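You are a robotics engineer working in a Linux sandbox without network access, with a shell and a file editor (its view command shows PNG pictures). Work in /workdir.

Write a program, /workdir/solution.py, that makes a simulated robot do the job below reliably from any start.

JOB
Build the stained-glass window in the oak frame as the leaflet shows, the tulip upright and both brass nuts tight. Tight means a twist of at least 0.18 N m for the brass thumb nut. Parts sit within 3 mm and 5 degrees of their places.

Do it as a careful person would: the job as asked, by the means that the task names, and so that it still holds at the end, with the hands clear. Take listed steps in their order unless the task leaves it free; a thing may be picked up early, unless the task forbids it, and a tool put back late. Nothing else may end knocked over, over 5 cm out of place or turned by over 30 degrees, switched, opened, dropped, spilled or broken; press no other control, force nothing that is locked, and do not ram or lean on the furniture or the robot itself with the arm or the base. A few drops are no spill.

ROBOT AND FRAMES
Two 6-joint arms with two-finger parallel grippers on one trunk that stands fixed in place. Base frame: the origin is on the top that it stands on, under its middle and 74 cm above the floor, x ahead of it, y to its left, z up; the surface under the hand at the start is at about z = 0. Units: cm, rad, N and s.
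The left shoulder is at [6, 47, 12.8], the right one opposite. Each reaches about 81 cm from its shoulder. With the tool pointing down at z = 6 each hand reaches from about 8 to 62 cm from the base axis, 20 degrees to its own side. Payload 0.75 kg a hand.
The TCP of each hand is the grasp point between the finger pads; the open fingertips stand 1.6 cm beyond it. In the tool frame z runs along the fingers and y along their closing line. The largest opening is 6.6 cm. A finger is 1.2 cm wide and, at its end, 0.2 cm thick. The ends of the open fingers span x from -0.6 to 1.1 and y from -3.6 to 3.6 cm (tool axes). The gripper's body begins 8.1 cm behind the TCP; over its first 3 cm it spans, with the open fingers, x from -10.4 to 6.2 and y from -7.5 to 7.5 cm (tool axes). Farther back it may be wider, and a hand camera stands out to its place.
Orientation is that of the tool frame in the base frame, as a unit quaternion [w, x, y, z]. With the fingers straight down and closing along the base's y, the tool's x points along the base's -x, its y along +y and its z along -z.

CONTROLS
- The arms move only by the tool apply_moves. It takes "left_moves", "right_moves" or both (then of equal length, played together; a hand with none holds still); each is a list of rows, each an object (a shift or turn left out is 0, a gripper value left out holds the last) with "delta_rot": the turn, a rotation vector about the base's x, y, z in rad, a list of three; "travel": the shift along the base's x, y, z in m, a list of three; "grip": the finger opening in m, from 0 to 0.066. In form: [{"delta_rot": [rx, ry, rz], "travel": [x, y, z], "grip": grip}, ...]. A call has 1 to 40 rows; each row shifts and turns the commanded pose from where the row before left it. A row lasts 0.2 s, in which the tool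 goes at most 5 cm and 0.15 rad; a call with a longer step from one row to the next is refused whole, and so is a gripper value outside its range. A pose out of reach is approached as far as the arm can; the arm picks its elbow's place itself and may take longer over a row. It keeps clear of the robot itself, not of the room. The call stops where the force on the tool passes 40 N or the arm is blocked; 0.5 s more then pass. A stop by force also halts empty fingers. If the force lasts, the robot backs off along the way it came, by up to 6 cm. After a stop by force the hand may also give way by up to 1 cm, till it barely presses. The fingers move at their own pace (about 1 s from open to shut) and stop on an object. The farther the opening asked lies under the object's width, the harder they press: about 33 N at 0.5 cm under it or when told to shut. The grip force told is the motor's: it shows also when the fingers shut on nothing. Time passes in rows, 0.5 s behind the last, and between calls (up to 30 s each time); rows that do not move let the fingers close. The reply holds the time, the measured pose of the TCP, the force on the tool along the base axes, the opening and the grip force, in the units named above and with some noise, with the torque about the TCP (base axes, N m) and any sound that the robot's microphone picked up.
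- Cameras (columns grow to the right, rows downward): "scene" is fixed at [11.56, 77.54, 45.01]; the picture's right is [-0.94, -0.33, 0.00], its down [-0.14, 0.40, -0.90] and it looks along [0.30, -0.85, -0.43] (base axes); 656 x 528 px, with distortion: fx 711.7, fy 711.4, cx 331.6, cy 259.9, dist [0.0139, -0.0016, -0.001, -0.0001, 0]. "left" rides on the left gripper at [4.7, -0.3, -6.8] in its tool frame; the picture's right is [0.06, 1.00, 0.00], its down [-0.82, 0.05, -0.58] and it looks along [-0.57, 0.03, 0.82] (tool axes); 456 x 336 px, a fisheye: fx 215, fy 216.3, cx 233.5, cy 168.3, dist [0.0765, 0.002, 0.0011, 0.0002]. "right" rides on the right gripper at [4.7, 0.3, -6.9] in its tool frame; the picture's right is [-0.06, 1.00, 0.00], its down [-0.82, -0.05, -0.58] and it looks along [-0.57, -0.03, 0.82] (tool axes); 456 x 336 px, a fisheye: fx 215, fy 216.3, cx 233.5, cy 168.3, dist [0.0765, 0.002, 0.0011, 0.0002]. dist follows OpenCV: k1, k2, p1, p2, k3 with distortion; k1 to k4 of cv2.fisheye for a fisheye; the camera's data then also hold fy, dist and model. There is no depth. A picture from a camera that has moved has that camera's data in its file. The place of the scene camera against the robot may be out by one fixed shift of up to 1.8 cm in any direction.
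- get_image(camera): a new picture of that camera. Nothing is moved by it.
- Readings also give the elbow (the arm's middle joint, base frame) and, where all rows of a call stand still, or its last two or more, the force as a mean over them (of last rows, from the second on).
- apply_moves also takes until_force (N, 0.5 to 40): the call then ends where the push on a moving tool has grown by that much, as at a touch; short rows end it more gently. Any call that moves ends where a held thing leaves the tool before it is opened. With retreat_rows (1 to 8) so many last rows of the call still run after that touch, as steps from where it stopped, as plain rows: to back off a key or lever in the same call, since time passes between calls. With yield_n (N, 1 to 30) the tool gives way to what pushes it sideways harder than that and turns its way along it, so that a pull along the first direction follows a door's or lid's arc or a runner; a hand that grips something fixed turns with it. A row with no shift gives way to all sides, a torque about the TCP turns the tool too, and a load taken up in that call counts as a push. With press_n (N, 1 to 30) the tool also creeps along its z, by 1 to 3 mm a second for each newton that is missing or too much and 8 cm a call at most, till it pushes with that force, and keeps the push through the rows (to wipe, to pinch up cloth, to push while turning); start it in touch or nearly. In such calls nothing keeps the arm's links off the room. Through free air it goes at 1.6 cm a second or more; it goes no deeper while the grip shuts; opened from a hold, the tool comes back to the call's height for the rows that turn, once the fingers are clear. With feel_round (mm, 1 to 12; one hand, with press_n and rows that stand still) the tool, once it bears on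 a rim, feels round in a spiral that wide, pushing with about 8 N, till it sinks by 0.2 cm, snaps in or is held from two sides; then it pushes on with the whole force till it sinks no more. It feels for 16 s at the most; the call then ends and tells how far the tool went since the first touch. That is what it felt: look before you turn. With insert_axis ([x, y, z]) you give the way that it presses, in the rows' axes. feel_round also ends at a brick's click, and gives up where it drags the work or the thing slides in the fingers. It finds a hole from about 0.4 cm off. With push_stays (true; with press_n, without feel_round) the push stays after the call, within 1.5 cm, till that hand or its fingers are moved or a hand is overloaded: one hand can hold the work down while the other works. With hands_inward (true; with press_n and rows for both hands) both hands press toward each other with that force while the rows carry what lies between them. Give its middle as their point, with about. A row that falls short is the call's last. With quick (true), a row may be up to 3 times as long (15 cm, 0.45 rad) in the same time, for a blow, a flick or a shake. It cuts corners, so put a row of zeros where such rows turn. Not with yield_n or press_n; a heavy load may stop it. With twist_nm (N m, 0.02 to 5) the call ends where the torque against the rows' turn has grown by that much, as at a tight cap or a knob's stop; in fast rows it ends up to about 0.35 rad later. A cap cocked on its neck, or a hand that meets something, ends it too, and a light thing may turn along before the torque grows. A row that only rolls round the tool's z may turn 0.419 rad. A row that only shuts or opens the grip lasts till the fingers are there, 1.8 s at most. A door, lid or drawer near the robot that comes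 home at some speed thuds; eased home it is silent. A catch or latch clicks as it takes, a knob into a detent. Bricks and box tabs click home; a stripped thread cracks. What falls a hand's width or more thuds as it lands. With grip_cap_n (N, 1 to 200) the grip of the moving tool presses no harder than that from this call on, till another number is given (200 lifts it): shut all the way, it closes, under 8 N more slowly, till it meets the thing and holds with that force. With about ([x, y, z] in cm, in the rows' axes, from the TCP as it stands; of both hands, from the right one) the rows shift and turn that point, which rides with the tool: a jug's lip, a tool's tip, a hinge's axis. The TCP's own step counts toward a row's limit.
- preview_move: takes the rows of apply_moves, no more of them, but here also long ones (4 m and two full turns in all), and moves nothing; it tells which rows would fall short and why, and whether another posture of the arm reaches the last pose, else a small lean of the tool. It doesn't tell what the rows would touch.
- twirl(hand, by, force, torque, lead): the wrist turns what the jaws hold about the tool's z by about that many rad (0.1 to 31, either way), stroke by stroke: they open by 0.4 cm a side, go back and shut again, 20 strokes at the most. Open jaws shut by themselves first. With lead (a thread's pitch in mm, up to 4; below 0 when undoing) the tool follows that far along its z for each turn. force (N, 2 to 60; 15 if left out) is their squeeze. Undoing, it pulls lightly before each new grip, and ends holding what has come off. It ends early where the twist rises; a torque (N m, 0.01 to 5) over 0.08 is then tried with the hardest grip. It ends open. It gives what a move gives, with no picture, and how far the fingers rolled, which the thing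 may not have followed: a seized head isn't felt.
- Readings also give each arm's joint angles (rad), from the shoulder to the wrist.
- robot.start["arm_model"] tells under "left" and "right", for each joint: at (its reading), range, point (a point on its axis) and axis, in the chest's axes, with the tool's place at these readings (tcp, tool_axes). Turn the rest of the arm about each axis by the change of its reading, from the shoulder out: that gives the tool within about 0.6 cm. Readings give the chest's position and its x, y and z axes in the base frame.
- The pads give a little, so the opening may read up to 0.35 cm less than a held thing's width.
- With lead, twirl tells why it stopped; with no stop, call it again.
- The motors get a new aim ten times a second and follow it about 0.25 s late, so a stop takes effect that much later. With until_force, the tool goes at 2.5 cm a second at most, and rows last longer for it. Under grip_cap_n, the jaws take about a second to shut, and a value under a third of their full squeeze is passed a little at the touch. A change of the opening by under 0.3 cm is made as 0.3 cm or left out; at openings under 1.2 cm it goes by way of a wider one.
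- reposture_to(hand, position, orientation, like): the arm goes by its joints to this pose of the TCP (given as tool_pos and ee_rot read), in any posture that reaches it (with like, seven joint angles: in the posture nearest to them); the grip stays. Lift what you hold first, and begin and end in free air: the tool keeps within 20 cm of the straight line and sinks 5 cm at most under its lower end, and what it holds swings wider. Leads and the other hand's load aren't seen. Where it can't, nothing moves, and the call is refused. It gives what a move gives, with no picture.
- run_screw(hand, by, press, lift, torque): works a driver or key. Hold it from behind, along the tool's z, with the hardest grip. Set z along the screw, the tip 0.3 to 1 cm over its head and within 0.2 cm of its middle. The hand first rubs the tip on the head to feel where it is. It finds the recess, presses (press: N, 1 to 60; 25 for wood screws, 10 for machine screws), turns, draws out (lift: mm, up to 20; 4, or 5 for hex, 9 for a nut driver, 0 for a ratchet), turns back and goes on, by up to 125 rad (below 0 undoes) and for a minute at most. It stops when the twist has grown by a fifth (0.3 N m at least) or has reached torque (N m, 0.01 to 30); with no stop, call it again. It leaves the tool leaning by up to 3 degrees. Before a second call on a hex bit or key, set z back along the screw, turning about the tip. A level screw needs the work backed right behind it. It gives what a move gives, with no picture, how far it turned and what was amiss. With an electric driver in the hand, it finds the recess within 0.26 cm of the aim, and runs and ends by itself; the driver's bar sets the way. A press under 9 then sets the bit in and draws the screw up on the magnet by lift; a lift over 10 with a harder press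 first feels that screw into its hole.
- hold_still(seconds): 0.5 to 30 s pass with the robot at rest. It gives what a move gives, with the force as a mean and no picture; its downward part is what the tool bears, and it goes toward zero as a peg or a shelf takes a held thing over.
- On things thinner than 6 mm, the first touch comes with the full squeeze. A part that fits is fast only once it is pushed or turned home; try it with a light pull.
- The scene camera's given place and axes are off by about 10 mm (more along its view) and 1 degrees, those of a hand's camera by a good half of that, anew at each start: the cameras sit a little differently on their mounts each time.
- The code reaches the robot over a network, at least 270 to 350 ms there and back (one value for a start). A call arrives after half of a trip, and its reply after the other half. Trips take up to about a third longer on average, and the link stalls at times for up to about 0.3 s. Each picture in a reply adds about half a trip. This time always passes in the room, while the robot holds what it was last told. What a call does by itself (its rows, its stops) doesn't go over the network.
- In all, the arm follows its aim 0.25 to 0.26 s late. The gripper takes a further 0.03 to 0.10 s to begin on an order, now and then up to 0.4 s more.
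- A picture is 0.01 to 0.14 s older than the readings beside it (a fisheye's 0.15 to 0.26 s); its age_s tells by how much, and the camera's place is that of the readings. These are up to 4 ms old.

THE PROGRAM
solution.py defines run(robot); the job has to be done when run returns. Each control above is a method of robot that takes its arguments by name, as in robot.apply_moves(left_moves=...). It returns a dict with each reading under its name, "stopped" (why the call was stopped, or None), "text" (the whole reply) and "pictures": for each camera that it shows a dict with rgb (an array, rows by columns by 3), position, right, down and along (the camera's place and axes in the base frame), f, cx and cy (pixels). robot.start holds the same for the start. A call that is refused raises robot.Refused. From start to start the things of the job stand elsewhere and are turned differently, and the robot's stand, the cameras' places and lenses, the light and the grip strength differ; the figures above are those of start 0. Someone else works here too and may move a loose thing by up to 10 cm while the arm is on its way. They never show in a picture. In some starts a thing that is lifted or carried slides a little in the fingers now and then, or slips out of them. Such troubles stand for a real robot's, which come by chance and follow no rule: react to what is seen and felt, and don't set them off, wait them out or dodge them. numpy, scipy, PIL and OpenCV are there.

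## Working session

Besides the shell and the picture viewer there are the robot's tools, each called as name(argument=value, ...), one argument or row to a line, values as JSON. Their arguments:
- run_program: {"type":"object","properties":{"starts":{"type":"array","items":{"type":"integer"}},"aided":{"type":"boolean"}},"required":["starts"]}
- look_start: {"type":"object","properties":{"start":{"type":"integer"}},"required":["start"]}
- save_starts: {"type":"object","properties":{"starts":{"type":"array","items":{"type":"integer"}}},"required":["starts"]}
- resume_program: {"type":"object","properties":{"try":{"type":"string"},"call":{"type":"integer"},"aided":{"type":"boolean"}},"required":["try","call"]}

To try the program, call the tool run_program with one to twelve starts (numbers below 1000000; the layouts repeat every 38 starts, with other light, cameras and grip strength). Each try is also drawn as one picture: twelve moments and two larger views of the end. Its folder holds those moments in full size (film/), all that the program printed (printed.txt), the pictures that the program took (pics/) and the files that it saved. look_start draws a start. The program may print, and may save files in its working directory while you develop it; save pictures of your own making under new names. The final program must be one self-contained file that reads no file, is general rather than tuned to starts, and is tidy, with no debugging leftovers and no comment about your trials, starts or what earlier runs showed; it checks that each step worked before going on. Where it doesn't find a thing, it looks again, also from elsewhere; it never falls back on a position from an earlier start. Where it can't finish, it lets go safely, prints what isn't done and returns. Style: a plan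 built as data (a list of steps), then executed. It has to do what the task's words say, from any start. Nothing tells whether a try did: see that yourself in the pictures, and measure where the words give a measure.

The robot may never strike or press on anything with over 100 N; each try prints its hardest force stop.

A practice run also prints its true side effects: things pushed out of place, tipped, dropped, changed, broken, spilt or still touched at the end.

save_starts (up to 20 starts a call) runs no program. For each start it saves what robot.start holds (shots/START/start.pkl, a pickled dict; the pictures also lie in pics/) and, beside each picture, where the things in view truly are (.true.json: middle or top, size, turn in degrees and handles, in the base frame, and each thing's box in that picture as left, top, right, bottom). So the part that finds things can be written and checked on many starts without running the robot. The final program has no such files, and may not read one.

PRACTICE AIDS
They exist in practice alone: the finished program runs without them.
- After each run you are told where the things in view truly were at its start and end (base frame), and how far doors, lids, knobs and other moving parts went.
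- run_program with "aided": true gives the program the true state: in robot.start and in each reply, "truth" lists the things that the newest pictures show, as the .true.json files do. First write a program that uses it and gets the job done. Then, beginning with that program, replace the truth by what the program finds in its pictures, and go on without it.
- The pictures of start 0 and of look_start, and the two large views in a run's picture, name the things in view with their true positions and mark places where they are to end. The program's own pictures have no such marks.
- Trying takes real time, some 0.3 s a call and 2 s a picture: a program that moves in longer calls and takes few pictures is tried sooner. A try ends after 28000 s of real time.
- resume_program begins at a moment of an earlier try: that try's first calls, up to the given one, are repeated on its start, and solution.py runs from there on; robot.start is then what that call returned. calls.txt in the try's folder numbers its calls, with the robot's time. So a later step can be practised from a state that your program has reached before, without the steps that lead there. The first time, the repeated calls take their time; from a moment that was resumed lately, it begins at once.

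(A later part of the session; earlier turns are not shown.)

View /workdir/tmp/s.png

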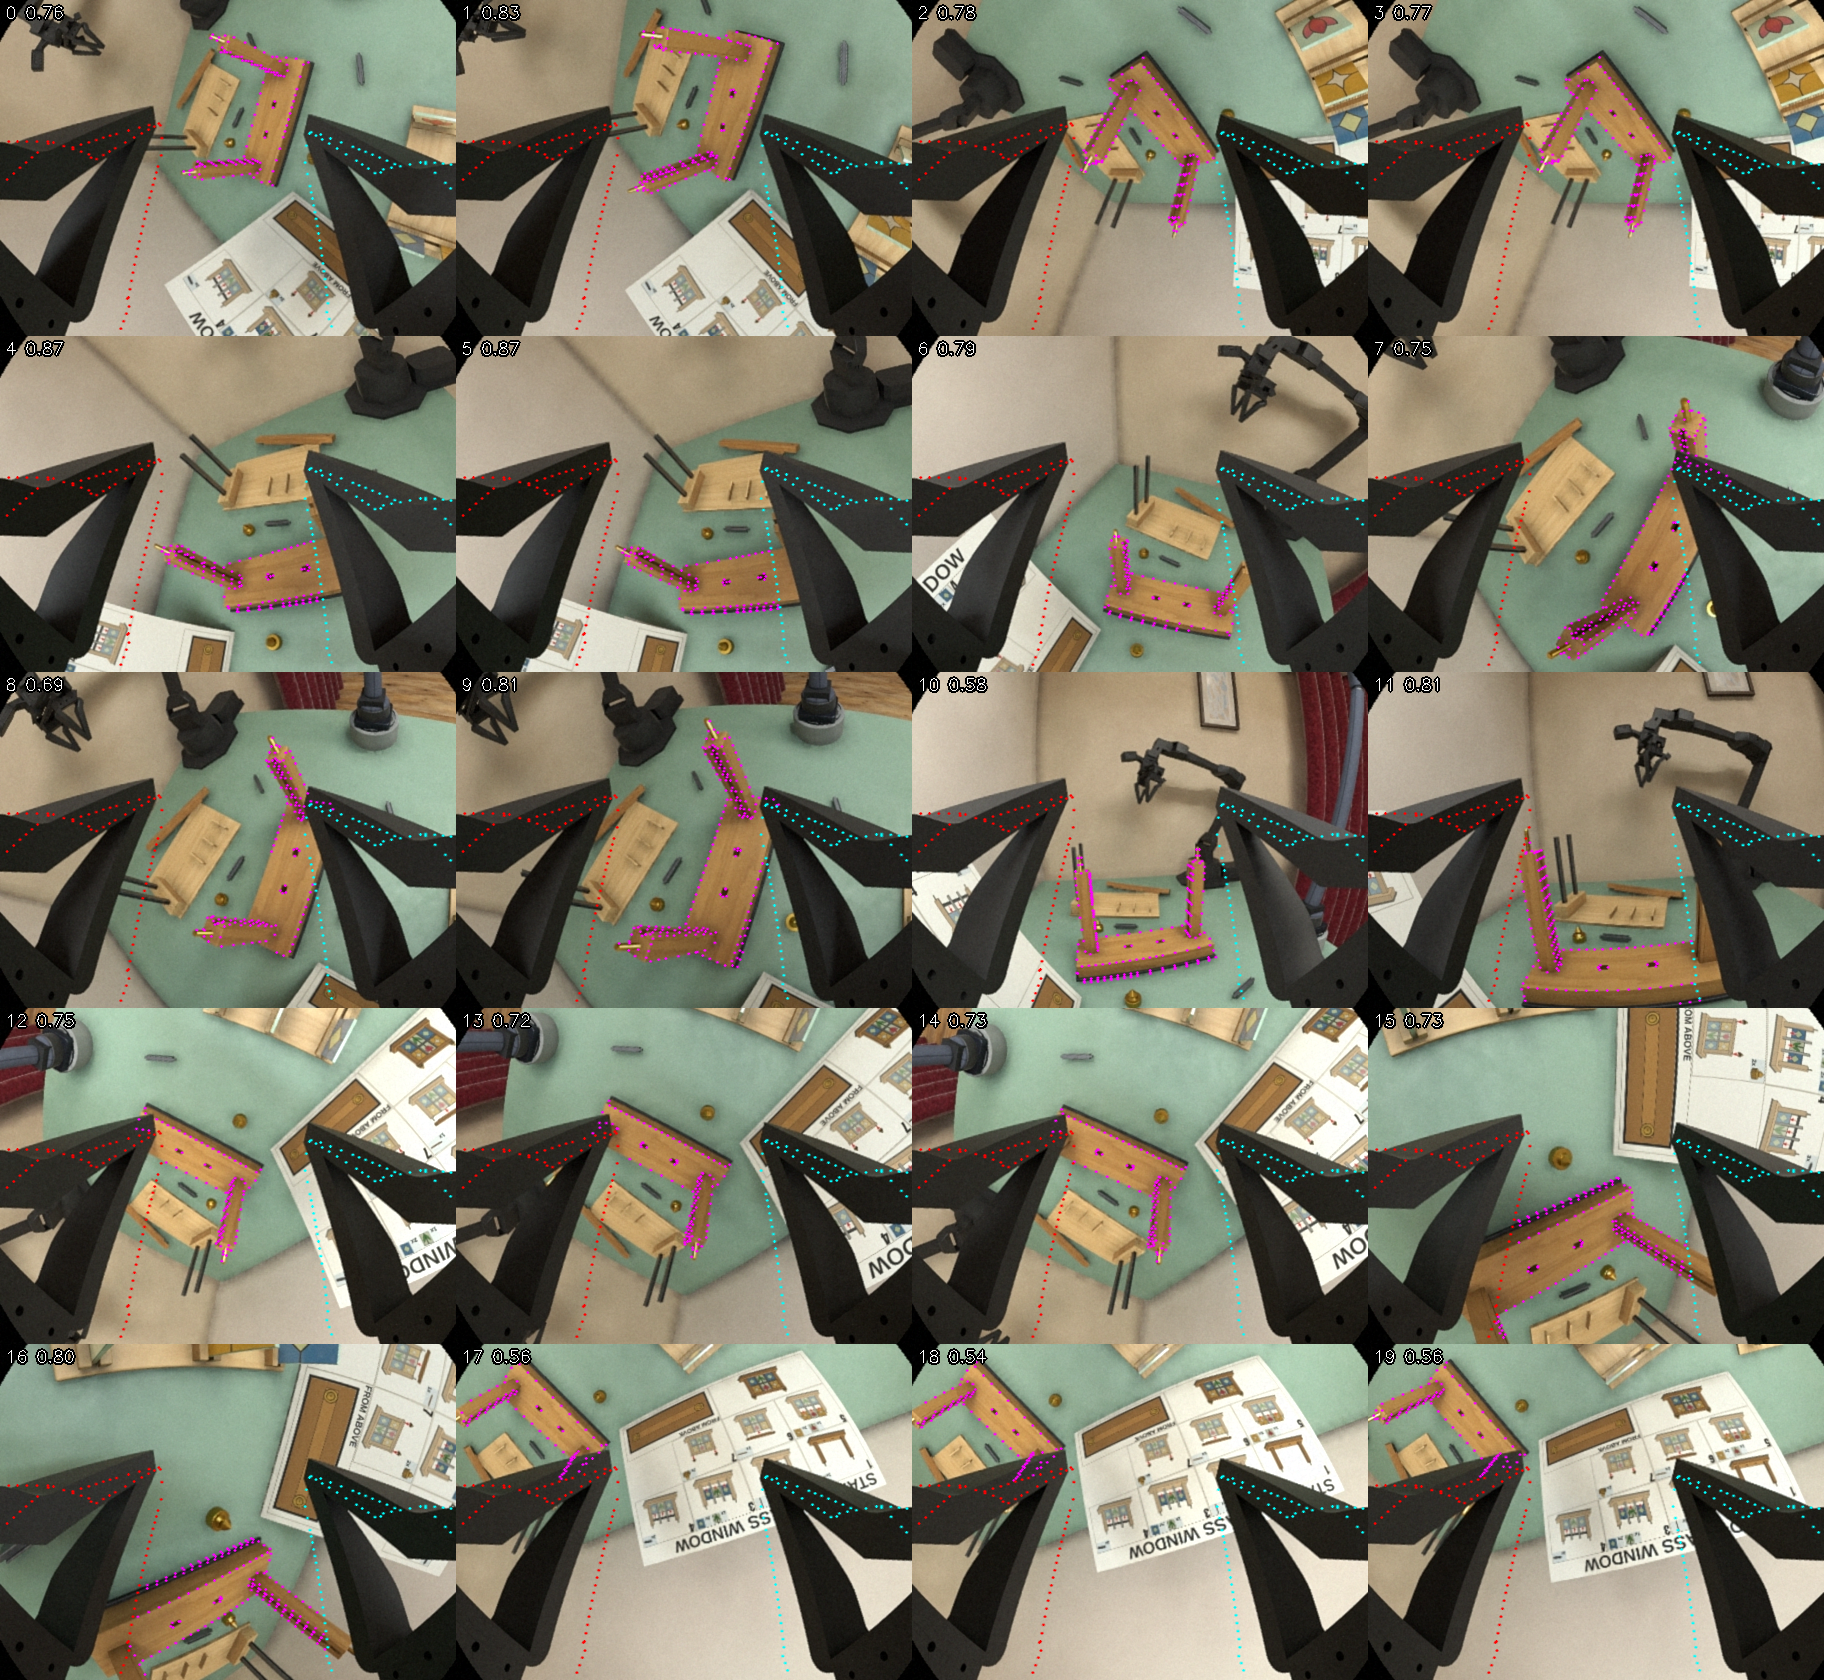

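```bash
cd /workdir; ls; wc -l src/* dev/*.py; ls runs
```

```text
dev
pics
runs
shots
solution.py
src
start0
tmp
   84 src/10_geometry.py
  170 src/20_shapes.py
   62 src/25_arm.py
  287 src/30_vision.py
   29 dev/cal1.py
   28 dev/carve.py
   12 dev/carve2.py
   18 dev/col.py
   24 dev/core.py
    4 dev/crop.py
   78 dev/ex.py
   14 dev/f1.py
   37 dev/f2.py
   11 dev/fr1.py
   17 dev/fr2.py
   10 dev/fr3.py
   29 dev/lay.py
   13 dev/mont.py
   25 dev/pv.py
   11 dev/sheet.py
   16 dev/tr.py
   99 dev/vis0.py
   20 dev/walls.py
   71 dev/xl.py
   13 dev/zoom.py
 1182 total
002_start1
004_start0
005_start0
006_start0
006_start38
007_start0
007_start1
007_start10
007_start11
007_start13
007_start2
007_start3
007_start4
007_start5
007_start6
007_start7
007_start8
008_start0
008_start10
008_start13
008_start20
008_start27
008_start38
009_start0
009_start114
009_start38
009_start76
```

```bash
cd /workdir; cat src/10_geometry.py src/20_shapes.py
```

```text
"""Builds the stained-glass window with two arms and their hand cameras.

Every thing is a model of convex solids whose edges are fitted to the pictures. One Kalman filter
keeps the things' poses together with the arms' own errors, so that a held part is known against
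the frame far better than the readings tell. Units are cm, rad and N; a pose is a 4 x 4 matrix and
a twist is (shift, rotation vector).
"""
import itertools
from collections import namedtuple

import cv2
import numpy as np
from scipy.optimize import linear_sum_assignment
from scipy.spatial import ConvexHull
from scipy.spatial.transform import Rotation

cv2.setNumThreads(1)
RANDOM = np.random.default_rng(1)
DEG = np.pi / 180
X, Y, Z = np.eye(3)


class Trouble(Exception):
    """A step did not work out."""


# ---------------------------------------------------------------- geometry

def pose(axes=np.eye(3), at=(0, 0, 0)):
    result = np.eye(4)
    result[:3, :3], result[:3, 3] = axes, at
    return result


def shift(x=0.0, y=0.0, z=0.0):
    return pose(at=(x, y, z))


def turn(axis, angle):
    return pose(cv2.Rodrigues(np.asarray(axis, float) * angle)[0])


def invert(a):
    return pose(a[:3, :3].T, -a[:3, :3].T @ a[:3, 3])


def carry(a, points):
    return points @ a[:3, :3].T + a[:3, 3]


def twisted(twist):
    return pose(turn(twist[3:], 1.0)[:3, :3], twist[:3])


def twist_of(a):
    return np.r_[a[:3, 3], Rotation.from_matrix(a[:3, :3]).as_rotvec()]


def adjoint(a):
    """Maps a twist in the frame `a` to the frame that `a` is given in."""
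    result = np.zeros((6, 6))
    result[:3, :3] = result[3:, 3:] = a[:3, :3]
    result[:3, 3:] = np.cross(a[:3, 3], a[:3, :3].T).T
    return result


def blend(a, b, share):
    """The pose at that share of the straight way from a to b."""
    spin = twist_of(b @ invert(a))[3:]
    return pose(turn(spin, share)[:3, :3] @ a[:3, :3], a[:3, 3] + share * (b[:3, 3] - a[:3, 3]))


def norm(vectors):
    return np.sqrt(np.einsum('...i,...i', vectors, vectors))


def unit(vectors):
    vectors = np.asarray(vectors, float)
    return vectors / (norm(vectors)[..., None] + 1e-12)


def spread(*sigmas):
    """Covariance of a twist from its six deviations, in cm and degrees."""
    return np.diag((np.array(sigmas, float) * [1, 1, 1, DEG, DEG, DEG]) ** 2)


# ---------------------------------------------------------------- shapes

TABLE, OAK, PLY, LEAD, BRASS, BLACK, PAPER, GLASS, ANY = range(9)
Solid = namedtuple('Solid', 'corners material face_material round', defaults=(None, False))


def box(xs, ys, zs, material, face_material=None):
    """A box between these bounds; one number stands for plus and minus that."""
    spans = [(-s, s) if np.isscalar(s) else s for s in (xs, ys, zs)]
    return Solid(np.array(list(itertools.product(*spans)), float), material, face_material)


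def lathe(rings, material, x=0.0, sides=20):
    """A round solid through rings of (radius, height)."""
    angles = np.arange(sides) * 2 * np.pi / sides
    corners = [(x + r * np.cos(a), r * np.sin(a), z) for r, z in rings for a in angles]
    return Solid(np.array(corners), material, None, True)


def mirrored(solids, axis):
    return solids + [s._replace(corners=s.corners * (1 - 2 * axis)) for s in solids]


class Shape:
    """A union of convex solids, with points along its edges for fitting it to pictures."""

    STEP = 0.15

    def __init__(self, solids):
        self.solids = solids
        planes, paint, self.first, edges = [], [], [], []
        for solid in solids:
            hull = ConvexHull(solid.corners)
            own = np.unique(hull.equations.round(6) + 0.0, axis=0)
            self.first.append(len(planes))
            planes += list(own)
            faced = solid.face_material is not None
            paint += [solid.face_material if faced and abs(p[1]) > 0.9 else solid.material for p in own]
            for i, neighbours in enumerate(hull.neighbors):
                for k, j in enumerate(neighbours):
                    sides = hull.equations[[i, j], :3]
                    if i < j and sides[0] @ sides[1] < 0.9999:
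                        edges.append((solid.corners[np.delete(hull.simplices[i], k)], sides, solid.round))
        self.planes, self.paint = np.array(planes, np.float32), np.array(paint)
        corners = np.concatenate([s.corners for s in solids])
        self.bounds = np.array([corners.min(0), corners.max(0)])
        self._sample(edges)

    def _sample(self, edges):
        rows = []
        for number, ((a, b), sides, is_round) in enumerate(edges):
            count = max(1, round(norm(b - a) / self.STEP))
            k = np.arange(count)
            away = np.abs(k - count // 2)
            level = np.where(away == 0, 2 * count, away & -away)
            fixed = np.r_[unit(b - a), sides.ravel(), number, is_round, sides[0] @ sides[1] > 0.85]
            rows.append(np.c_[a + ((k + 0.5) / count)[:, None] * (b - a), np.tile(fixed, (count, 1)), level])
        rows = np.concatenate(rows)
        filled = sum(self.contains(rows[:, :3] + 0.01 * (i * rows[:, 6:9] + j * rows[:, 9:12])).astype(int)
                     for i, j in ((1, -1), (-1, 1), (1, 1)))
        rows = rows[np.where(rows[:, 13] > 0, filled < 3, filled % 2 == 0) | (rows[:, 14] > 0) & (filled < 3)]
        self.points, self.tangents, self.sides = rows[:, :3], rows[:, 3:6], rows[:, 6:12].reshape(-1, 2, 3)
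        self.edge, self.soft = rows[:, 12].astype(int), rows[:, 14] > 0
        self.spacing = rows[:, 15] * self.STEP

    def contains(self, points):
        heights = self.planes[:, :3] @ points.T + self.planes[:, 3:]
        return (np.maximum.reduceat(heights, self.first) < -1e-4).any(0)

    def cast(self, origin, rays, depth):
        """For the rays that meet it nearer than `depth`: their indices, depths and planes."""
        ends = (self.bounds - origin)[:, None] / np.where(np.abs(rays) < 1e-9, 1e-9, rays)
        near, far = ends.min(0).max(1), ends.max(0).min(1)
        which = np.flatnonzero((near < far) & (far > 0) & (near < depth))
        if not len(which):
            return which, which, which
        slope = self.planes[:, :3] @ rays[which].T.astype(np.float32)
        slope[slope == 0] = 1e-9
        cut = -(self.planes[:, :3] @ origin + self.planes[:, 3]).astype(np.float32)[:, None] / slope
        inward = np.where(slope < 0, cut, -np.inf)
        enter = np.maximum.reduceat(inward, self.first)
        leave = np.minimum.reduceat(np.where(slope > 0, cut, np.inf), self.first)
        hit = np.where((enter < leave) & (enter > 0), enter, np.inf).min(0)
        met = hit < depth[which]
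        return which[met], hit[met], (inward[:, met] == hit[met]).argmax(0)


BASE_TOP, POST_TOP, STUD_TOP = 3.5, 19.4, 21.9
SOCKET_U, SOCKET_FLOOR, STUD_U = 3.22, 0.95, 10.5
PANE_WIDTH, PANE_HEIGHT, LONG_LENGTH, WEB = 6.0, 7.6, 18.4, 0.3
BOARD_TOP = 0.8


def frame_solids(length=13.0, depth=4.3, mat=0.4, top=BASE_TOP, post_in=9.55, post_out=11.4, post_half=1.09,
                 post_top=POST_TOP, lip=9.08, groove=0.3, socket=SOCKET_U, socket_u=0.645, socket_v=0.49,
                 stud=STUD_U, stud_radius=0.28):
    """The oak frame: x runs along the window, y across it."""
    post = (top, post_top)
    half = [box((socket + socket_u, length), socket_v, (mat, top), OAK),
            box((post_in, post_out), post_half, post, OAK),
            *mirrored([box((lip, post_in), (groove, post_half), post, OAK)], Y),
            lathe([(stud_radius, post_top), (stud_radius, STUD_TOP - 0.15), (0.15, STUD_TOP)], BRASS, stud, 12)]
    return [box(13.5, 4.8, (0, mat), BLACK), box(socket - socket_u, socket_v, (mat, top), OAK),
            *mirrored([box(length, (socket_v, depth), (mat, top), OAK)], Y), *mirrored(half, X)]


def long_solids():
    """A long strip, from its foot up; the grooves open along x."""
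    return [box(WEB / 2, 0.3, (0, LONG_LENGTH), LEAD), *mirrored([box(0.6, (0.3, 0.45), (0, LONG_LENGTH), LEAD)], Y)]


def short_solids(flange=2.55, tongue=0.2, tongue_height=0.4):
    """A short strip about its middle, along x; the grooves open along z."""
    return [box(flange, 0.3, WEB / 2, LEAD), *mirrored([box(flange, (0.3, 0.45), 0.6, LEAD)], Y),
            *mirrored([box((flange, 3.0), tongue, tongue_height, LEAD)], X)]


def pane_solids():
    return [box(PANE_WIDTH / 2, 0.2, (0, PANE_HEIGHT), GLASS, ANY)]


def rail_solids(height=1.3, lip=0.6, lip_end=9.0, gap=0.57, hole=0.37):
    """The top rail, from the face that rests on the posts."""
    return [box(11.8, 1.2, (0, height), OAK), *mirrored([box(lip_end, (gap, 1.2), (-lip, 0), OAK)], Y),
            *mirrored([lathe([(hole, height), (hole, height + 0.004)], BLACK, STUD_U, 12)], X)]


def nut_solids(radius=1.28, drum=1.2, foot=0.8, neck=1.7, brim=0.72, brim_height=2.0):
    return [lathe([(radius, 0), (radius, drum)], BRASS), lathe([(foot, drum), (0.4, neck)], BRASS, sides=12),
            lathe([(0.4, neck), (brim, brim_height), (0.06, 3.0)], BRASS, sides=12)]


RACK_ROW, RACK_COLUMN = 8.45, 4.3


def rack_solids(length=8.6, depth=10.6, rib=8.2, slot=0.3, rib_out=0.9, rib_top=2.0):
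    """The pane rack: three slots along x."""
    ribs = [box(rib, (row + side * slot, row + side * rib_out), (BOARD_TOP, rib_top), PLY)
            for row in (-RACK_ROW, 0, RACK_ROW) for side in (-1, 1)]
    return [box(length, depth, (0, BOARD_TOP), PLY)] + ribs


HOLDER_PLACES = ((-5.1, 10.3), (0.8, 10.3))


def board_solids(width=7.5, length=12.3, left=-7.0, right=2.9, near=8.6, far=12.0, top=3.8,
                 rib_left=-5.5, rib_right=-1.5, rib_first=-10.0, rib_step=3.5, rib_half=0.2, rib_top=1.6):
    """The strip board with the block that holds the long strips."""
    ribs = [box((rib_left, rib_right), (y - rib_half, y + rib_half), (BOARD_TOP, rib_top), PLY)
            for y in rib_first + rib_step * np.arange(3)]
    return [box(width, length, (0, BOARD_TOP), PLY), box((left, right), (near, far), (BOARD_TOP, top), PLY)] + ribs


def leaflet_solids(front=-9.6, back=9.4):
    """The leaflet leans back from its foot at -y."""
    side = ((front, 0), (front + 0.3, 0), (back, 26.5), (back + 0.3, 26.3))
    return [Solid(np.array([(x, y, z) for x in (-21, 21) for y, z in side], float), PAPER)]


FINGERTIP = 1.6


def finger_solids(tip_low=-0.28, tip_high=0.97, tip=0.25, low=-3.0, high=2.35, inner=0.3, outer_low=2.6, outer_high=2.6):
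    """One finger in the tool's axes, from its pad outward along y."""
    blade = [(x, y, FINGERTIP) for x in (tip_low, tip_high) for y in (0, tip)]
    blade += [(low, inner, -4.4), (low, outer_low, -4.4), (high, inner, -4.4), (high, outer_high, -4.4)]
    root = [(x, y, z) for x, z in ((-3.1, -4.4), (-2.6, -7), (3.1, -7), (3.1, -4.0), (2.2, -3.0)) for y in (0.25, 2.8)]
    return [Solid(np.array(blade), BLACK), Solid(np.array(root), BLACK)]
```

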